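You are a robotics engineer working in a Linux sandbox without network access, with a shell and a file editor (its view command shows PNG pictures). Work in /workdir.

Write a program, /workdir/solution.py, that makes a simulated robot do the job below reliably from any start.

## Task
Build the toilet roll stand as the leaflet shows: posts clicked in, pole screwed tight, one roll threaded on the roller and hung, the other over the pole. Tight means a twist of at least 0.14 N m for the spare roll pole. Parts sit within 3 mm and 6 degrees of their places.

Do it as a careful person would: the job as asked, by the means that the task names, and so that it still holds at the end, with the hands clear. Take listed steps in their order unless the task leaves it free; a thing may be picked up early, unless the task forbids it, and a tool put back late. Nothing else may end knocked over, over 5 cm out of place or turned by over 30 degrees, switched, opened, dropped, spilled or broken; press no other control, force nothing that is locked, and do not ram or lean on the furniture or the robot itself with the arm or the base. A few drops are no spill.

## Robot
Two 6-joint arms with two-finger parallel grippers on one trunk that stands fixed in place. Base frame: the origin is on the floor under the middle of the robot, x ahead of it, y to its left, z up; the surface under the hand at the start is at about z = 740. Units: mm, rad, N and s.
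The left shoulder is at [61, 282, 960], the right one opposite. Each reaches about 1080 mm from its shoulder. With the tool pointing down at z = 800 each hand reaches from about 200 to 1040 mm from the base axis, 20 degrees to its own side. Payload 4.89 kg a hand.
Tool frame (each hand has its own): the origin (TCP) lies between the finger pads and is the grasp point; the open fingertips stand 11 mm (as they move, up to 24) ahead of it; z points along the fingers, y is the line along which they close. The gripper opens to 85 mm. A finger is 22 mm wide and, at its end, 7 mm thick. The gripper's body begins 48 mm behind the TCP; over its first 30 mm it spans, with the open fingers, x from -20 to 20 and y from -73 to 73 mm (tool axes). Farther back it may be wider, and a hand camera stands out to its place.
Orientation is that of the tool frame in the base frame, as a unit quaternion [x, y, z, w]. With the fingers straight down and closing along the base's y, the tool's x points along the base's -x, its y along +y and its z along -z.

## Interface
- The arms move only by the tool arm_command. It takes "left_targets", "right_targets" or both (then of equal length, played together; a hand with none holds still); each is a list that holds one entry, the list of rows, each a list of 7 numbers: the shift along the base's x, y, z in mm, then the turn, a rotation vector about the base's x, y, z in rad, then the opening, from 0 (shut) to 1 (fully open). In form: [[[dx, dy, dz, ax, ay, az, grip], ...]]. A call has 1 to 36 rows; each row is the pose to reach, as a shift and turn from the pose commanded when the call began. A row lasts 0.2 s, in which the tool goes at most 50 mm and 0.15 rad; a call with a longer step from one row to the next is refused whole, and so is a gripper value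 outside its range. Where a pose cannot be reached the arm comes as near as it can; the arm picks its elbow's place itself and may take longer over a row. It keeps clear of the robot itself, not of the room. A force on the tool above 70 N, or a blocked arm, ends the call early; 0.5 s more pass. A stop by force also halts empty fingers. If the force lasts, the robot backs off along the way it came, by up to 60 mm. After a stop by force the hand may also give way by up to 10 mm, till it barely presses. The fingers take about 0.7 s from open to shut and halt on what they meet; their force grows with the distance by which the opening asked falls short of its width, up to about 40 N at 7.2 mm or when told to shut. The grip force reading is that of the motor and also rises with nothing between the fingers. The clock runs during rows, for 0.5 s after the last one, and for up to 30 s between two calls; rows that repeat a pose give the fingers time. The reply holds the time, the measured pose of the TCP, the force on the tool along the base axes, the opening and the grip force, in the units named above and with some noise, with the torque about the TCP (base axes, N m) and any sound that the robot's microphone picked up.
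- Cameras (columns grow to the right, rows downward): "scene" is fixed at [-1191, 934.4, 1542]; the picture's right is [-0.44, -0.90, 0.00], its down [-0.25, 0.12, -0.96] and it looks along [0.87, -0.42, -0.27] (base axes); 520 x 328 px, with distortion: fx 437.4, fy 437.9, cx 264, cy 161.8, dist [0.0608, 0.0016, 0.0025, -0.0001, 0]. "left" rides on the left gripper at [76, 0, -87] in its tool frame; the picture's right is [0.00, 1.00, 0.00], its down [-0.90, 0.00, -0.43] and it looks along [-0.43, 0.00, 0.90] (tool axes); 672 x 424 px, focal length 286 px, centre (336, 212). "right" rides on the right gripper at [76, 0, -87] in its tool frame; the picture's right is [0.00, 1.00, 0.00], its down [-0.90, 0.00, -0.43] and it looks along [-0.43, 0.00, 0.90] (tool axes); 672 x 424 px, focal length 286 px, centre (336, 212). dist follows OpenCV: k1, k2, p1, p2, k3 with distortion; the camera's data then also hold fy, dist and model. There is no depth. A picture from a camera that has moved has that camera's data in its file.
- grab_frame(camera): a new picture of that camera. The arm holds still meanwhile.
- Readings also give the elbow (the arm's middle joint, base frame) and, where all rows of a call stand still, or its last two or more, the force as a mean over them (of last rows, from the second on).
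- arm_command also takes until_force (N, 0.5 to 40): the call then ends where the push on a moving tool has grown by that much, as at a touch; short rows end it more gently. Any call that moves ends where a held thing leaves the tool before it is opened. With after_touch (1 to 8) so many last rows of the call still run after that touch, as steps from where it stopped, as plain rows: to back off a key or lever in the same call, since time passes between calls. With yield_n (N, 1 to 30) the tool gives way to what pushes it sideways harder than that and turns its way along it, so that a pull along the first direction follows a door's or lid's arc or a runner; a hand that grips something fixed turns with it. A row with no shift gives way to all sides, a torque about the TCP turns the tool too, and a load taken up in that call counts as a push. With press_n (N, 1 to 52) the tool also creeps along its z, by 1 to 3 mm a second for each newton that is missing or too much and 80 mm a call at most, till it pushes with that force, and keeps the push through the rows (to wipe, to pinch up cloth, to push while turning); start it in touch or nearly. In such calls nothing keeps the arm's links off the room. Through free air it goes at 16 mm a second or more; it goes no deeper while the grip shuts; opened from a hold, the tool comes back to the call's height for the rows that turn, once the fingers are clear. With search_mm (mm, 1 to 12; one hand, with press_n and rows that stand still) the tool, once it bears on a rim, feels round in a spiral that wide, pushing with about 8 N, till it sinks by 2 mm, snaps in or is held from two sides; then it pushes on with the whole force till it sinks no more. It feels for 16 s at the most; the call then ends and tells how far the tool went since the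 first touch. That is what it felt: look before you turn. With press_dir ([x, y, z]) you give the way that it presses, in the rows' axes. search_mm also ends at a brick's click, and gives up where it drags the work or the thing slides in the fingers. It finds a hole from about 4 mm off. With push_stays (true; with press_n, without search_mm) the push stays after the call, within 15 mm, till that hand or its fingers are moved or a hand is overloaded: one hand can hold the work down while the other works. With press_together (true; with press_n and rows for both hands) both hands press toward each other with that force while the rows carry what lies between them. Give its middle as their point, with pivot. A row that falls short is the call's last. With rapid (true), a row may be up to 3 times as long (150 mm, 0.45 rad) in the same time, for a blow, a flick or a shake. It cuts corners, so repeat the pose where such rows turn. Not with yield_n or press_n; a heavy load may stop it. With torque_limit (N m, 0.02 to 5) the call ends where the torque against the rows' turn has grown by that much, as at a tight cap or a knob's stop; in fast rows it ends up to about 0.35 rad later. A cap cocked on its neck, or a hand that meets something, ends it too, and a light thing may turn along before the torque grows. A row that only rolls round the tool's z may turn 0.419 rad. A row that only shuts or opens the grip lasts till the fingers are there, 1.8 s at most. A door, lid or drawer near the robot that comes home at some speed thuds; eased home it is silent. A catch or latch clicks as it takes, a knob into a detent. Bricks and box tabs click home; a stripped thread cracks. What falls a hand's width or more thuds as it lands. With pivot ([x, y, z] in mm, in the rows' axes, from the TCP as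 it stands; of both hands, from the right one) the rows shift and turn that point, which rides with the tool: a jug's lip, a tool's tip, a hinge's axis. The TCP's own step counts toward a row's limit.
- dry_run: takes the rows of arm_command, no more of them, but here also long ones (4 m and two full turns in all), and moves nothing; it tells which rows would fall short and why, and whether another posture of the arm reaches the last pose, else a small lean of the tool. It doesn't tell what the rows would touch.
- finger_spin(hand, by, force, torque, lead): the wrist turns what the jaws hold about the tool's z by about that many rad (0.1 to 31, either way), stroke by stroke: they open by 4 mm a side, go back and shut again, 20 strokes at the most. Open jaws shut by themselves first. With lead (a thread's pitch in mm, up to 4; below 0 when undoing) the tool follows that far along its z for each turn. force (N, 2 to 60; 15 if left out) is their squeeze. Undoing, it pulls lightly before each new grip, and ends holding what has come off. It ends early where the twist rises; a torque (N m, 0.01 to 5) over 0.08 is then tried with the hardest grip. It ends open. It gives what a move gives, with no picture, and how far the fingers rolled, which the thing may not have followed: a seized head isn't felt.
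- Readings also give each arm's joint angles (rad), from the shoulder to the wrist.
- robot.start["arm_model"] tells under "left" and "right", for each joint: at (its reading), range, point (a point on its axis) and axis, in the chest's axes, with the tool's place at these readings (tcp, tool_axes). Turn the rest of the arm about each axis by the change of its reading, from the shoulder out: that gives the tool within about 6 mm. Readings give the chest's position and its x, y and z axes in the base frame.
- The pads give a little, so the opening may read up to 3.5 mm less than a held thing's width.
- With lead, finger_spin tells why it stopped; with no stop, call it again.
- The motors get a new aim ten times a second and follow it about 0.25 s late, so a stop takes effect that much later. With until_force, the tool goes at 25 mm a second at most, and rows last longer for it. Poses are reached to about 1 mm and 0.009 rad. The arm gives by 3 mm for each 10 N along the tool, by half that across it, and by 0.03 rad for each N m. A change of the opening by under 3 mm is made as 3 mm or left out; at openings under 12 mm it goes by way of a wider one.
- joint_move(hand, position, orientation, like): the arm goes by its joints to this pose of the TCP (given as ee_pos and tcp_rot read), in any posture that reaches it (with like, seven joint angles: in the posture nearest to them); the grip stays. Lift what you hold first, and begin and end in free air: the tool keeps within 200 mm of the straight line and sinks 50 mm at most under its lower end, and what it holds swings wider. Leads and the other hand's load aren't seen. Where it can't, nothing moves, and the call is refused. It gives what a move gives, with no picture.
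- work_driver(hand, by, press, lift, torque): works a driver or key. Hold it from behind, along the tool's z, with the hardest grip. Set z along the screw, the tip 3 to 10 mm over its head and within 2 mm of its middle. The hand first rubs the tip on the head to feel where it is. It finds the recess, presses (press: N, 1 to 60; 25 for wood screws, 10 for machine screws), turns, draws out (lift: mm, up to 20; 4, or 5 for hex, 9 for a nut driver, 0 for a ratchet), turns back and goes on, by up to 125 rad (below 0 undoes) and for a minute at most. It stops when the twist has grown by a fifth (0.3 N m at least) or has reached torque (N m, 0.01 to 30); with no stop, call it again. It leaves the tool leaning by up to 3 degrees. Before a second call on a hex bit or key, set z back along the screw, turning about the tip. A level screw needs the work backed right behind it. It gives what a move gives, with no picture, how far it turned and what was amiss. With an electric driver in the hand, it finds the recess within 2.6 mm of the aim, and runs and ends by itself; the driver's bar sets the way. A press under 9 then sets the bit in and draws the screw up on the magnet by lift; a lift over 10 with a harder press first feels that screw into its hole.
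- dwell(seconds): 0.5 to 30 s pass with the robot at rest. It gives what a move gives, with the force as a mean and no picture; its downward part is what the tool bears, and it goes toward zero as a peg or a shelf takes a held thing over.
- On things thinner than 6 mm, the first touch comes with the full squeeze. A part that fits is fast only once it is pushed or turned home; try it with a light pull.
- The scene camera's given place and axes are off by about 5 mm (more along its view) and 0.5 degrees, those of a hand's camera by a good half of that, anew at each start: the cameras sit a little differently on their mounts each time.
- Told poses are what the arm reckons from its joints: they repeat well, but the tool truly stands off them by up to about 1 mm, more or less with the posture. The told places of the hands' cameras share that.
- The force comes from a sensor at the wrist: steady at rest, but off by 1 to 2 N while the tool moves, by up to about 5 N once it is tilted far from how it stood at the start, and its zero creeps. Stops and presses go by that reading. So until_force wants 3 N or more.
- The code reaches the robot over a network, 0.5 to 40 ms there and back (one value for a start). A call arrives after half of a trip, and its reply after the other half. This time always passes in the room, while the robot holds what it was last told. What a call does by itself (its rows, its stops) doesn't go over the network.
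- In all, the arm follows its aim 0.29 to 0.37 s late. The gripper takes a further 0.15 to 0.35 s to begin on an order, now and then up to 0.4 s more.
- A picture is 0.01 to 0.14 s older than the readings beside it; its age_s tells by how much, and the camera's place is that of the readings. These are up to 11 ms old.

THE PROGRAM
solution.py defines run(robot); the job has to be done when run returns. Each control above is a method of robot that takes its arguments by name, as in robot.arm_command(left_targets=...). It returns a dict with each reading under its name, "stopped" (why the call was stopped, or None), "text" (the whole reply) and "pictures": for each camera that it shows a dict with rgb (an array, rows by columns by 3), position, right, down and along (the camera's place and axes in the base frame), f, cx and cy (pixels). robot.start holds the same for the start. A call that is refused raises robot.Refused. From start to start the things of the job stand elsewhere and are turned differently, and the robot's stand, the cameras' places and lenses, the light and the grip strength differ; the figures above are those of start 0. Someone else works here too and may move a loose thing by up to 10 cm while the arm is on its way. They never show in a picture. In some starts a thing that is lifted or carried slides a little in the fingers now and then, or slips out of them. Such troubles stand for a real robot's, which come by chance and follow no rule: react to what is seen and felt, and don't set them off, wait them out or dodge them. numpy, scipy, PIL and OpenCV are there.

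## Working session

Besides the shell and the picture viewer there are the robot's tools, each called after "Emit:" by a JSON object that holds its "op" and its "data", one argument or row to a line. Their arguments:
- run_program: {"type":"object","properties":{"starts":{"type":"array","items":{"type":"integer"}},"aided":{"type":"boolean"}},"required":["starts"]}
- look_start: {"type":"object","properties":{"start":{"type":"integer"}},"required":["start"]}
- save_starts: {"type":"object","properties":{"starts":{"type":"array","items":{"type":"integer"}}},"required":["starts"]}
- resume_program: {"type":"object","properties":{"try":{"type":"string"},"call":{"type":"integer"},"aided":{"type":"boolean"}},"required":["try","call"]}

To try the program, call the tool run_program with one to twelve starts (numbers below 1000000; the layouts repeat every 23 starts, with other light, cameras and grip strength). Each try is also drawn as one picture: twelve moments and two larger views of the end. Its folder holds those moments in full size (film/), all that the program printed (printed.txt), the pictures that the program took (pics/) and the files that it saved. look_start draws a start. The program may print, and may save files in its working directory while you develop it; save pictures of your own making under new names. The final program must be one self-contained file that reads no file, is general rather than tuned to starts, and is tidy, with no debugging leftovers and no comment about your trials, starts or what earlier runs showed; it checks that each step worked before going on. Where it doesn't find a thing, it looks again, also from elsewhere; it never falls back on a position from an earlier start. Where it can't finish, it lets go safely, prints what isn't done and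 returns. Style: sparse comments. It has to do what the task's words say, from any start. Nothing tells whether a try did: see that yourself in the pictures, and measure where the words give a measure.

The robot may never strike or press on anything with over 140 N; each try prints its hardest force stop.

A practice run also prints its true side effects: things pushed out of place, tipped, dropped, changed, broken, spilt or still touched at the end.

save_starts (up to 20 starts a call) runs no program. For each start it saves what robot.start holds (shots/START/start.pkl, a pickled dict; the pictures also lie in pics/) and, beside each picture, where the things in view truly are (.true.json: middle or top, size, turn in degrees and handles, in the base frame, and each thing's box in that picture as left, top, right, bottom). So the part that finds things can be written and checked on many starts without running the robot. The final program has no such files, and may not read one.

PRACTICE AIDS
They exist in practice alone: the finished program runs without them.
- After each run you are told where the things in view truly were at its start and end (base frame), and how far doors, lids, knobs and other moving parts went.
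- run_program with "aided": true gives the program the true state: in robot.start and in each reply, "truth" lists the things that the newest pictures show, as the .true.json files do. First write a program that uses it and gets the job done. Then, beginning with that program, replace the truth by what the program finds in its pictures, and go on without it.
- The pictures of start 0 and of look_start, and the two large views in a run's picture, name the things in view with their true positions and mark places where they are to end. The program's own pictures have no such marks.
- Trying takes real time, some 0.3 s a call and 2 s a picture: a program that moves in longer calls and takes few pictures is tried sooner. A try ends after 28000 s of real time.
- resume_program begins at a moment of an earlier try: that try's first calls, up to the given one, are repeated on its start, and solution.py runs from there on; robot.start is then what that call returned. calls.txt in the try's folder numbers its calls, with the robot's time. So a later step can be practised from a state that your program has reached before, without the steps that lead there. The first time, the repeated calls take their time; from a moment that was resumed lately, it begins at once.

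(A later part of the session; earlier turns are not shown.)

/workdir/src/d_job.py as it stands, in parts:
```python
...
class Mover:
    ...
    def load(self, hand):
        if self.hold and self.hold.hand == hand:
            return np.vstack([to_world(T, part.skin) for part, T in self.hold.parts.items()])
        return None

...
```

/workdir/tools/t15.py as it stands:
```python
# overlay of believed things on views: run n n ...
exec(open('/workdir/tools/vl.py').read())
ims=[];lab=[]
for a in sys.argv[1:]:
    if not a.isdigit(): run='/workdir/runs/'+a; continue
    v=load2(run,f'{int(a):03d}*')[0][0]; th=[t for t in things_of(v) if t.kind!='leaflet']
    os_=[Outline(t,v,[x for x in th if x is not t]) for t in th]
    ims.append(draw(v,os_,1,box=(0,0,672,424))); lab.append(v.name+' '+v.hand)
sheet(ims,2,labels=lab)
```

Emit:
{"op": "run_program", "data": {
  "starts": [104,105,106,107,108,109,110,111],
  "aided": true
}}

```text
start 104: the program ran to its end; ended at 1862 s after 1028 calls; force stops 0; side effects: none; picture: runs/038_start104/film.png
truly, at the start (base frame, mm): stand base middle [834.0, -138.0, 759.0], turned -8.0 degrees; post rosette middle [640.0, 239.0, 748.0], turned -50.0 degrees; post rosette middle [850.0, 143.0, 748.0], turned 180.0 degrees; stand roller middle [615.0, -328.0, 751.0], turned 123.0 degrees; fresh toilet roll middle [760.0, -330.0, 791.0], turned -114.0 degrees; fresh toilet roll middle [938.0, -374.0, 791.0], turned -147.0 degrees; cradle post middle [748.0, 298.0, 751.0], turned 173.0 degrees; cradle post middle [709.0, 38.0, 751.0], turned -48.0 degrees; spare roll pole middle [880.0, 260.0, 837.0], turned -90.0 degrees
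truly, at the end (base frame, mm): stand base middle [796.0, -133.0, 759.0], turned -9.0 degrees; post rosette middle [657.0, -112.0, 768.0], turned -55.0 degrees; post rosette middle [793.0, -132.0, 768.0], turned 90.0 degrees; stand roller middle [828.0, -520.0, 785.0], turned 179.0 degrees; fresh toilet roll middle [794.0, -520.0, 794.0], turned 89.0 degrees; fresh toilet roll middle [938.0, -374.0, 791.0], turned -147.0 degrees; cradle post middle [659.0, -112.0, 813.0], turned -9.0 degrees; cradle post middle [794.0, -133.0, 813.0], turned 175.0 degrees; spare roll pole middle [894.0, -148.0, 837.0], turned -133.0 degrees
212 the rosette slipped out of the fingers
246 the fingers missed the rosette
279 the rosette slipped out of the fingers
414 the post slipped out of the fingers
786 the roller slipped out of the fingers
864 the roll does not hang in the forks
1064 a roll is nowhere to be seen
1267 a roll is nowhere to be seen
1449 a roll is nowhere to be seen
1737 there is no way to take the roller
1765 there is no way to take the roller
1794 there is no way to take the roller
1822 there is no way to take the roller
1851 there is no way to take the roller
Not done: the hung roll and all that follows, as there is no way to take the roller.
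 ros 2.6 ros 1.2 post 0.6/-0 post 0.3/4 pole 0.9 rlr ? hung ? spare ?

start 105: the program ran to its end; ended at 1205 s after 578 calls; force stops 0; side effects: none; picture: runs/038_start105/film.png
truly, at the start (base frame, mm): stand base middle [708.0, -56.0, 759.0], turned 92.0 degrees; post rosette middle [686.0, 362.0, 748.0], turned 134.0 degrees; post rosette middle [794.0, 213.0, 748.0], turned 4.0 degrees; stand roller middle [735.0, -386.0, 751.0], turned -71.0 degrees; fresh toilet roll middle [891.0, -268.0, 791.0], turned -119.0 degrees; fresh toilet roll middle [986.0, -541.0, 791.0], turned 172.0 degrees; cradle post middle [1044.0, 204.0, 751.0], turned -110.0 degrees; cradle post middle [840.0, -61.0, 751.0], turned 70.0 degrees; spare roll pole middle [880.0, 160.0, 837.0], turned -90.0 degrees
truly, at the end (base frame, mm): stand base middle [708.0, -56.0, 759.0], turned 92.0 degrees; post rosette middle [708.0, -58.0, 768.0], turned -134.0 degrees; post rosette middle [712.0, -194.0, 768.0], turned -12.0 degrees; stand roller middle [711.0, -127.0, 850.0], turned -88.0 degrees; fresh toilet roll middle [711.0, -126.0, 841.0], turned -178.0 degrees; fresh toilet roll middle [706.0, 44.0, 811.0], turned -94.0 degrees; cradle post middle [708.0, -58.0, 813.0], turned -88.0 degrees; cradle post middle [712.0, -194.0, 813.0], turned 92.0 degrees; spare roll pole middle [705.0, 44.0, 837.0], turned 4.0 degrees
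124 the rosette slipped out of the fingers
391 the fingers missed the post
495 the post slipped out of the fingers
914 the roller slipped out of the fingers
The stand is built.
 ros 0.1 ros 0.1 post 0.1/0 post 0.1/0 pole 0.1 rlr 1.4 hung 0.9 spare 1.0

start 106: the program ran to its end; ended at 836 s after 421 calls; force stops 0; side effects: none; picture: runs/038_start106/film.png
truly, at the start (base frame, mm): stand base middle [897.0, -114.0, 759.0], turned -90.0 degrees; post rosette middle [892.0, 404.0, 748.0], turned -89.0 degrees; post rosette middle [861.0, 273.0, 748.0], turned -119.0 degrees; stand roller middle [771.0, -217.0, 751.0], turned -107.0 degrees; fresh toilet roll middle [874.0, -378.0, 791.0], turned -79.0 degrees; fresh toilet roll middle [1128.0, -450.0, 791.0], turned 152.0 degrees; cradle post middle [761.0, 317.0, 751.0], turned -45.0 degrees; cradle post middle [819.0, 125.0, 751.0], turned 150.0 degrees; spare roll pole middle [980.0, 160.0, 837.0], turned -90.0 degrees
truly, at the end (base frame, mm): stand base middle [897.0, -114.0, 759.0], turned -90.0 degrees; post rosette middle [897.0, -112.0, 768.0], turned -149.0 degrees; post rosette middle [898.0, 23.0, 768.0], turned 166.0 degrees; stand roller middle [771.0, -217.0, 751.0], turned -107.0 degrees; fresh toilet roll middle [874.0, -378.0, 791.0], turned -79.0 degrees; fresh toilet roll middle [1128.0, -450.0, 791.0], turned 152.0 degrees; cradle post middle [897.0, -112.0, 813.0], turned 90.0 degrees; cradle post middle [898.0, 24.0, 813.0], turned -91.0 degrees; spare roll pole middle [1032.0, -158.0, 753.0], turned -147.0 degrees
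335 the post slipped out of the fingers
570 the pole did not stay in its place
618 there is no way to take the pole
644 there is no way to take the pole
670 there is no way to take the pole
695 there is no way to take the pole
721 there is no way to take the pole
747 there is no way to take the pole
772 there is no way to take the pole
798 there is no way to take the pole
824 there is no way to take the pole
Not done: the pole and all that follows, as there is no way to take the pole.
 ros 1.0 ros 0.0 post 0.3/-1 post 0.0/0 pole ? rlr ? hung ? spare ?

start 107: the program ran to its end; ended at 964 s after 487 calls; force stops 0; side effects: none; picture: runs/038_start107/film.png
truly, at the start (base frame, mm): stand base middle [774.0, -27.0, 759.0], turned 1.0 degrees; post rosette middle [1003.0, 235.0, 748.0], turned -131.0 degrees; post rosette middle [794.0, 255.0, 748.0], turned -121.0 degrees; stand roller middle [696.0, -229.0, 751.0], turned 88.0 degrees; fresh toilet roll middle [886.0, -206.0, 791.0], turned -70.0 degrees; fresh toilet roll middle [1019.0, -368.0, 791.0], turned 75.0 degrees; cradle post middle [680.0, 300.0, 751.0], turned 1.0 degrees; cradle post middle [655.0, 119.0, 751.0], turned -11.0 degrees; spare roll pole middle [880.0, 160.0, 837.0], turned -90.0 degrees
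truly, at the end (base frame, mm): stand base middle [738.0, -27.0, 759.0], turned 1.0 degrees; post rosette middle [600.0, -30.0, 768.0], turned 65.0 degrees; post rosette middle [736.0, -27.0, 768.0], turned -120.0 degrees; stand roller middle [667.0, -29.0, 850.0], turned 1.0 degrees; fresh toilet roll middle [668.0, -30.0, 841.0], turned -89.0 degrees; fresh toilet roll middle [837.0, -23.0, 811.0], turned 76.0 degrees; cradle post middle [736.0, -27.0, 813.0], turned -179.0 degrees; cradle post middle [600.0, -30.0, 813.0], turned -179.0 degrees; spare roll pole middle [838.0, -24.0, 837.0], turned -85.0 degrees
588 the roll slipped out of the fingers
692 the roller slipped out of the fingers
The stand is built.
 ros 0.4 ros 0.0 post 0.4/-0 post 0.0/-0 pole 0.6 rlr 1.1 hung 1.3 spare 1.8

start 108: the program ran to its end; ended at 1408 s after 718 calls; force stops 0; side effects: none; picture: runs/038_start108/film.png
truly, at the start (base frame, mm): stand base middle [836.0, -116.0, 759.0], turned -100.0 degrees; post rosette middle [642.0, 147.0, 748.0], turned 77.0 degrees; post rosette middle [646.0, 32.0, 748.0], turned 18.0 degrees; stand roller middle [655.0, -185.0, 751.0], turned 65.0 degrees; fresh toilet roll middle [936.0, -404.0, 791.0], turned 94.0 degrees; fresh toilet roll middle [886.0, -549.0, 791.0], turned -84.0 degrees; cradle post middle [767.0, 354.0, 751.0], turned -173.0 degrees; cradle post middle [753.0, 245.0, 751.0], turned 85.0 degrees; spare roll pole middle [880.0, 160.0, 837.0], turned -90.0 degrees
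truly, at the end (base frame, mm): stand base middle [836.0, -116.0, 759.0], turned -100.0 degrees; post rosette middle [859.0, 21.0, 768.0], turned 8.0 degrees; post rosette middle [837.0, -114.0, 768.0], turned -84.0 degrees; stand roller middle [847.0, -48.0, 850.0], turned -99.0 degrees; fresh toilet roll middle [819.0, -215.0, 811.0], turned 72.0 degrees; fresh toilet roll middle [846.0, -46.0, 841.0], turned -10.0 degrees; cradle post middle [836.0, -114.0, 813.0], turned -100.0 degrees; cradle post middle [859.0, 20.0, 813.0], turned -100.0 degrees; spare roll pole middle [819.0, -215.0, 837.0], turned -137.0 degrees
124 the fingers missed the rosette
246 the post slipped out of the fingers
388 the post slipped out of the fingers
548 the pole slipped out of the fingers
738 the roll slipped out of the fingers
839 the roller slipped out of the fingers
998 the roll is not on the roller
The stand is built.
 ros 1.2 ros 0.7 post 0.6/-0 post 0.3/-0 pole 0.5 rlr 1.4 hung 2.2 spare 0.5

start 109: the program ran to its end; ended at 997 s after 496 calls; force stops 0; side effects: none; picture: runs/038_start109/film.png
truly, at the start (base frame, mm): stand base middle [843.0, 29.0, 759.0], turned 12.0 degrees; post rosette middle [793.0, 336.0, 748.0], turned -125.0 degrees; post rosette middle [685.0, 359.0, 748.0], turned -74.0 degrees; stand roller middle [817.0, -206.0, 751.0], turned 84.0 degrees; fresh toilet roll middle [849.0, -411.0, 791.0], turned 23.0 degrees; fresh toilet roll middle [959.0, -187.0, 791.0], turned -14.0 degrees; cradle post middle [721.0, 189.0, 751.0], turned 75.0 degrees; cradle post middle [610.0, 147.0, 751.0], turned 108.0 degrees; spare roll pole middle [880.0, 260.0, 837.0], turned -90.0 degrees
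truly, at the end (base frame, mm): stand base middle [746.0, 11.0, 759.0], turned 12.0 degrees; post rosette middle [610.0, -19.0, 768.0], turned -113.0 degrees; post rosette middle [743.0, 10.0, 768.0], turned -63.0 degrees; stand roller middle [677.0, -3.0, 850.0], turned -168.0 degrees; fresh toilet roll middle [677.0, -2.0, 841.0], turned -78.0 degrees; fresh toilet roll middle [843.0, 31.0, 811.0], turned 40.0 degrees; cradle post middle [744.0, 11.0, 813.0], turned -168.0 degrees; cradle post middle [611.0, -18.0, 813.0], turned -169.0 degrees; spare roll pole middle [843.0, 32.0, 837.0], turned 135.0 degrees
159 the rosette slipped out of the fingers
593 the roll slipped out of the fingers
809 the roll slipped out of the fingers
The stand is built.
 ros 1.6 ros 1.2 post 0.2/-1 post 0.4/-0 pole 0.8 rlr 0.8 hung 1.7 spare 1.2

start 110: the program ran to its end; ended at 1220 s after 600 calls; force stops 0; side effects: none; picture: runs/038_start110/film.png
truly, at the start (base frame, mm): stand base middle [903.0, -124.0, 759.0], turned -96.0 degrees; post rosette middle [719.0, -136.0, 748.0], turned 177.0 degrees; post rosette middle [748.0, 156.0, 748.0], turned 106.0 degrees; stand roller middle [774.0, -417.0, 752.0], turned 100.0 degrees; fresh toilet roll middle [649.0, -263.0, 791.0], turned -110.0 degrees; fresh toilet roll middle [919.0, -450.0, 791.0], turned 30.0 degrees; cradle post middle [971.0, 251.0, 751.0], turned -112.0 degrees; cradle post middle [710.0, -22.0, 751.0], turned -109.0 degrees; spare roll pole middle [880.0, 160.0, 837.0], turned -90.0 degrees
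truly, at the end (base frame, mm): stand base middle [903.0, -124.0, 759.0], turned -96.0 degrees; post rosette middle [917.0, 12.0, 768.0], turned -114.0 degrees; stand roller middle [911.0, -55.0, 850.0], turned -96.0 degrees; fresh toilet roll middle [911.0, -54.0, 841.0], turned 174.0 degrees; fresh toilet roll middle [892.0, -223.0, 811.0], turned 99.0 degrees; cradle post middle [903.0, -122.0, 813.0], turned -96.0 degrees; cradle post middle [917.0, 13.0, 813.0], turned -96.0 degrees; spare roll pole middle [892.0, -224.0, 837.0], turned -155.0 degrees
181 the rosette slipped out of the fingers
311 the post slipped out of the fingers
466 the post slipped out of the fingers
824 the roll slipped out of the fingers
855 the fingers missed the roll
The stand is built.
 ros 1.3 ros 1.2 post 0.3/-0 post 0.2/-0 pole 0.9 rlr 1.0 hung 0.9 spare 0.8

start 111: the program ran to its end; ended at 2400 s after 1343 calls; force stops 0; side effects: stand roll on the floor; picture: runs/038_start111/film.png
truly, at the start (base frame, mm): stand base middle [820.0, -167.0, 759.0], turned 170.0 degrees; post rosette middle [778.0, -3.0, 748.0], turned 7.0 degrees; post rosette middle [633.0, 211.0, 748.0], turned 41.0 degrees; stand roller middle [809.0, -564.0, 751.0], turned -34.0 degrees; fresh toilet roll middle [857.0, -352.0, 791.0], turned 101.0 degrees; fresh toilet roll middle [1015.0, -677.0, 791.0], turned 2.0 degrees; cradle post middle [780.0, 278.0, 751.0], turned -57.0 degrees; cradle post middle [1017.0, -19.0, 751.0], turned 14.0 degrees; spare roll pole middle [880.0, 60.0, 837.0], turned -90.0 degrees
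truly, at the end (base frame, mm): stand base middle [820.0, -167.0, 759.0], turned 170.0 degrees; post rosette middle [957.0, -190.0, 768.0], turned -32.0 degrees; post rosette middle [823.0, -166.0, 768.0], turned -43.0 degrees; stand roller middle [1008.0, -441.0, 751.0], turned 51.0 degrees; fresh toilet roll middle [1015.0, -677.0, 791.0], turned 2.0 degrees; cradle post middle [956.0, -190.0, 813.0], turned -8.0 degrees; cradle post middle [822.0, -167.0, 813.0], turned 172.0 degrees; spare roll pole middle [721.0, -150.0, 837.0], turned 157.0 degrees
220 the post slipped out of the fingers
712 the roller slipped out of the fingers
888 a roll is nowhere to be seen
1083 a roll is nowhere to be seen
1291 a roll is nowhere to be seen
1471 a roll is nowhere to be seen
1629 a roll is nowhere to be seen
1824 a roll is nowhere to be seen
1997 a roll is nowhere to be seen
2186 a roll is nowhere to be seen
2392 a roll is nowhere to be seen
Not done: the hung roll and all that follows, as a roll is nowhere to be seen.
 ros 1.0 ros 1.7 post 0.2/2 post 0.3/2 pole 0.5 rlr ? hung ? spare ?
```

```bash
cd /workdir && f(){ awk -v a=$2 -v b=$3 '$1>=a && $1<=b' runs/038_start$1/log.txt | cut -c1-150; echo; }; f 106 505 620; f 104 786 900; grep "DROP\|PICK rol" runs/038_start111/log.txt | cut -c1-120
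```

```text
 516.7    refit #50 pole x1 0.63 by [ 0.3 -0.7  0. ] err [-0.  -0.4 -0.5] yaw -90.0 tilt 0
 516.7    refit #50 pole x3 0.63 by [-0.2 -0.4  0. ] err [-0.5 -0.1 -0.5] yaw -90.0 tilt 0
 524.1    width 23.6 for 24.0
 529.8    refit #51 base x1 0.60 by [-0.1 -1.   0. ] err [-0.4  0.   1. ] yaw -90.0 tilt 0
 533.6    lowered pole 24.9
 539.3    lowered pole 14.3
 543.3    lowered pole 14.4
 547.2    lowered pole 14.0
 553.0    lowered pole -0.1
 558.2    refit #52 pole x1 0.08 by [-1.8 -1.6  0. ] err [-137.6  -57.1   89. ] yaw -147.0 tilt 89 BIGERR NOTSEEN
 569.9    refit #54 pole x2 0.11 by [-0.4  0.9  0. ] err [-136.2  -54.5   89. ] yaw -147.0 tilt 89 BIGERR NOTSEEN
 569.9 SETBACK the pole did not stay in its place
 574.6    refit #56 pole x2 0.11 by [-0.4  1.   0. ] err [-136.1  -53.9   89. ] yaw -147.0 tilt 89 BIGERR NOTSEEN
 598.1 inspect #60 pole [1032.2 -157.4  752.4] ax 0.02 lean False moved 160.4 err [ 0.2  0.6 -0.6] yaw -147.0 tilt 89
 618.5 inspect #62 pole [1032.3 -157.5  752.4] ax 0.02 lean False moved 0.2 err [ 0.3  0.5 -0.6] yaw -147.0 tilt 89
 618.5 RAKE pole [1032.3 -157.5  752.4]
 618.5 SETBACK there is no way to take the pole

 795.4 inspect #81 roller [ 643.2 -526.   751.5] ax 0.00 lean False moved 8.5 err [ 0.2 -1.  -0.5] yaw -179.0 tilt 17
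 803.6 inspect #83 roll [ 794.5 -522.2  794.5] ax 0.00 lean False moved 0.2 err [ 0.5 -1.2  0.5] yaw -90.0 tilt 90
 812.5 inspect #85 roller [ 643.5 -526.   751.5] ax 0.00 lean False moved 0.3 err [ 0.5 -1.  -0.5] yaw -179.0 tilt 17
 812.5 PICK roller [ 643.5 -526.   751.5] right tilt 12/12 tw 0 -> [ 727.5 -123.2  870. ]
 817.6    refit #86 roller x1 0.45 by [ 2.3 -0.   0. ] err [ 2.9 -1.  -0.5] yaw -179.0 tilt 17
 817.6    refit #86 roller x3 0.46 by [-0.1  0.   0. ] err [ 0.5 -1.  -0.5] yaw -179.0 tilt 17
 824.7    width 22.8 for 23.0
 835.7    refit #87 roll x1 0.65 by [3.3 0.4 0. ] err [ 3.  -0.6  0.6] yaw -90.0 tilt 90
 842.8    refit #88 base x1 0.68 by [-0.1 -0.   0. ] err [ 0.6 -0.8  1. ] yaw -9.0 tilt 0
 851.0    lowered roller 1.0
 863.8    refit #90 roll x2 0.19 by [ 8.  -8.3  0. ] err [ 12.4  10.3 -18. ] yaw -76.0 tilt 73 BIGERR NOTSEEN
 863.8 SETBACK the roll does not hang in the forks
 871.8    refit #92 roll x2 0.23 by [ 16.1 -11.1   0. ] err [ 12.7   8.8 -18. ] yaw -76.0 tilt 73 BIGERR NOTSEEN

 632.6 PICK roll [ 858.  -350.9  791. ] right tilt 36/54 tw 0 -> [ 824.6 -385.4  794.5]
 680.9 PICK roller [ 808.1 -562.9  751.5] right tilt 12/12 tw 0 -> [ 889.7 -177.9  870. ]
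 709.7 DROP roller at [ 869.8 -227.   946.7]
```

```bash
cd /workdir && export OMP_NUM_THREADS=1; awk '$1>=495 && $1<=512' runs/038_start106/log.txt | cut -c1-150; python - <<'EOF'
import pickle,glob,numpy as np
np.set_printoptions(precision=2,suppress=True)
for run,ns in(('038_start106',(51,)),('038_start104',(87,88,89,90))):
  for n in ns:
    p=pickle.load(open(glob.glob(f'runs/{run}/{n:03d}*')[0],'rb'))
    print(run,n,[(p['things'][i][0],p['things'][i][1][:3,3],p['things'][i][1][:3,2]) for i in p['held']])
    print('   ',[(t['name'][-6:],t['centre'],t['yaw'],t['tilt']) for t in p['truth'] if t['name'][-4:] in('pole','ller','roll','post') and t['centre'][2]>800])
EOF
python tools/t15.py 038_start106 51 038_start104 88 89 90
```

```text
 503.1 inspect #49 pole [979.7 160.3 836.5] ax 1.00 lean False moved 1.2 err [-0.3  0.3 -0.5] yaw -90.0 tilt 0
 503.1 PICK pole [979.7 160.3 759.5] left tilt 45/45 tw 0 -> [ 896.3 -212.9  760. ]
038_start106 51 [('pole', array([ 897.27, -211.95,  805.21]), array([ 0.  , -0.01,  1.  ]))]
    [('e post', [897.0, -112.0, 813.0], 90.0, 0), ('e post', [898.0, 24.0, 813.0], -91.0, 0), ('l pole', [895.0, -211.0, 858.0], -116.0, 8)]
038_start104 87 [('roller', array([ 786.6 , -522.19,  830.49]), array([1., 0., 0.])), ('roll', array([ 793.65, -521.99,  821.57]), array([-1., -0.,  0.]))]
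    [('roller', [787.0, -521.0, 830.0], -179.0, 17), ('t roll', [794.0, -521.0, 821.0], -90.0, 90), ('e post', [659.0, -112.0, 813.0], -9.0, 0), ('e post', [794.0, -133.0, 813.0], 172.0, 0), ('l pole', [894.0, -148.0, 837.0], -133.0, 0)]
038_start104 88 [('roller', array([ 719.71, -121.56,  938.81]), array([ 0.99, -0.15, -0.  ])), ('roll', array([ 726.69, -122.46,  929.88]), array([-0.99,  0.15,  0.  ]))]
    [('roller', [720.0, -121.0, 938.0], 172.0, 17), ('t roll', [727.0, -122.0, 929.0], -98.0, 90), ('e post', [659.0, -112.0, 813.0], -9.0, 0), ('e post', [794.0, -133.0, 813.0], 172.0, 0), ('l pole', [894.0, -148.0, 837.0], -133.0, 0)]
038_start104 89 []
    [('roller', [724.0, -139.0, 864.0], -174.0, 18), ('t roll', [731.0, -143.0, 859.0], -76.0, 73), ('e post', [659.0, -112.0, 813.0], -9.0, 0), ('e post', [794.0, -133.0, 813.0], 173.0, 0), ('l pole', [894.0, -148.0, 837.0], -133.0, 0)]
038_start104 90 []
    [('roller', [724.0, -139.0, 864.0], -174.0, 18), ('t roll', [731.0, -143.0, 859.0], -76.0, 73), ('e post', [659.0, -112.0, 813.0], -9.0, 0), ('e post', [794.0, -133.0, 813.0], 173.0, 0), ('l pole', [894.0, -148.0, 837.0], -133.0, 0)]
```

View /workdir/v/a.png

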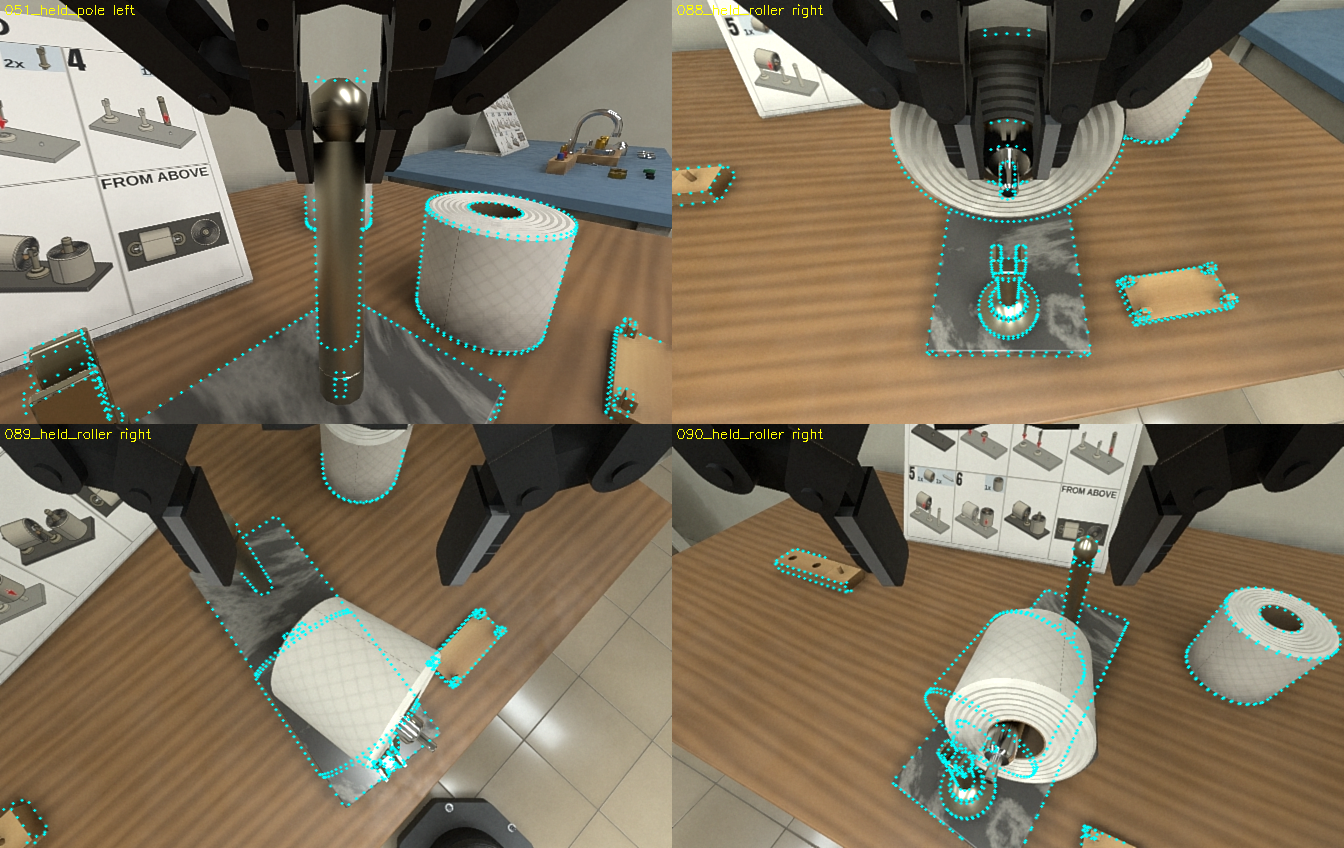

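```bash
cd /workdir && ls runs/038_start104 | grep -v pkl; awk '$2>=842 && $2<=864' runs/038_start104/calls.txt | cut -c1-200; grep -H "pole \[.*tilt [0-9]*/" runs/03*/log.txt | awk '{print $(NF-7)}' | sort | uniq -c; grep -h "lowered pole" runs/0[23]*/log.txt | awk '{printf "%s ", $NF}'
```

```text
calls.txt
film
film.png
log.txt
pics
printed.txt
solution.py
446 842.0 s arm_command
447 842.8 s arm_command
448 842.8 s grab_frame
449 847.7 s arm_command
450 848.9 s arm_command
451 851.0 s arm_command
452 852.8 s arm_command
453 855.0 s arm_command
454 857.3 s arm_command
455 859.1 s arm_command
456 859.9 s arm_command
457 859.9 s grab_frame
458 863.0 s arm_command
459 863.8 s arm_command
460 863.8 s grab_frame
      7 0/0
      4 32/32
     14 tw
-1.2 5.1 -1.1 13.3 13.3 12.9 5.2 -0.7 5.2 1.2 5.1 -0.3 -0.5 4.9 -0.5 0.0 5.1 -0.1 14.2 14.2 5.1 -1.0 5.0 -0.4 13.8 13.9 13.7 4.9 -0.2 5.2 -0.8 5.2 -1.2 5.1 -0.8 5.2 -1.0 5.3 -1.1 5.1 -0.6 11.4 14.1 14.1 14.1 5.2 -0.8 5.4 -0.8 4.7 -1.0 5.0 -0.8 5.3 -1.0 14.0 5.3 -2.3 -0.5 14.0 14.0 13.7 4.9 -0.8 5.3 -1.1 5.4 0.2 12.0 13.8 13.7 13.9 13.8 5.1 -0.1 12.6 13.9 13.9 13.8 5.1 -0.5 5.1 -0.9 0.0 5.2 -0.2 5.3 -0.8 5.3 -0.4 4.9 -0.1 5.1 -0.5 5.1 -0.6 5.6 -0.6 12.4 13.9 5.1 13.2 0.3 14.1 14.0 14.0 5.2 -1.0 5.1 -0.8 5.1 -0.8 5.2 0.7 5.1 -0.6 5.3 24.9 14.3 14.4 14.0 -0.1 -0.2 5.2 -0.7 5.0 -0.6 12.0 5.0 -0.9 12.6 14.1 14.0 14.1 14.1 5.4 
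```

```bash
cd /workdir; wc -l src/*.py solution.py
```

```text
   602 src/a_geom.py
    56 src/b_arms.py
   374 src/c_vision.py
   907 src/d_job.py
   104 src/dev.py
   107 src/dev_truth.py
  2043 solution.py
  4193 total
```

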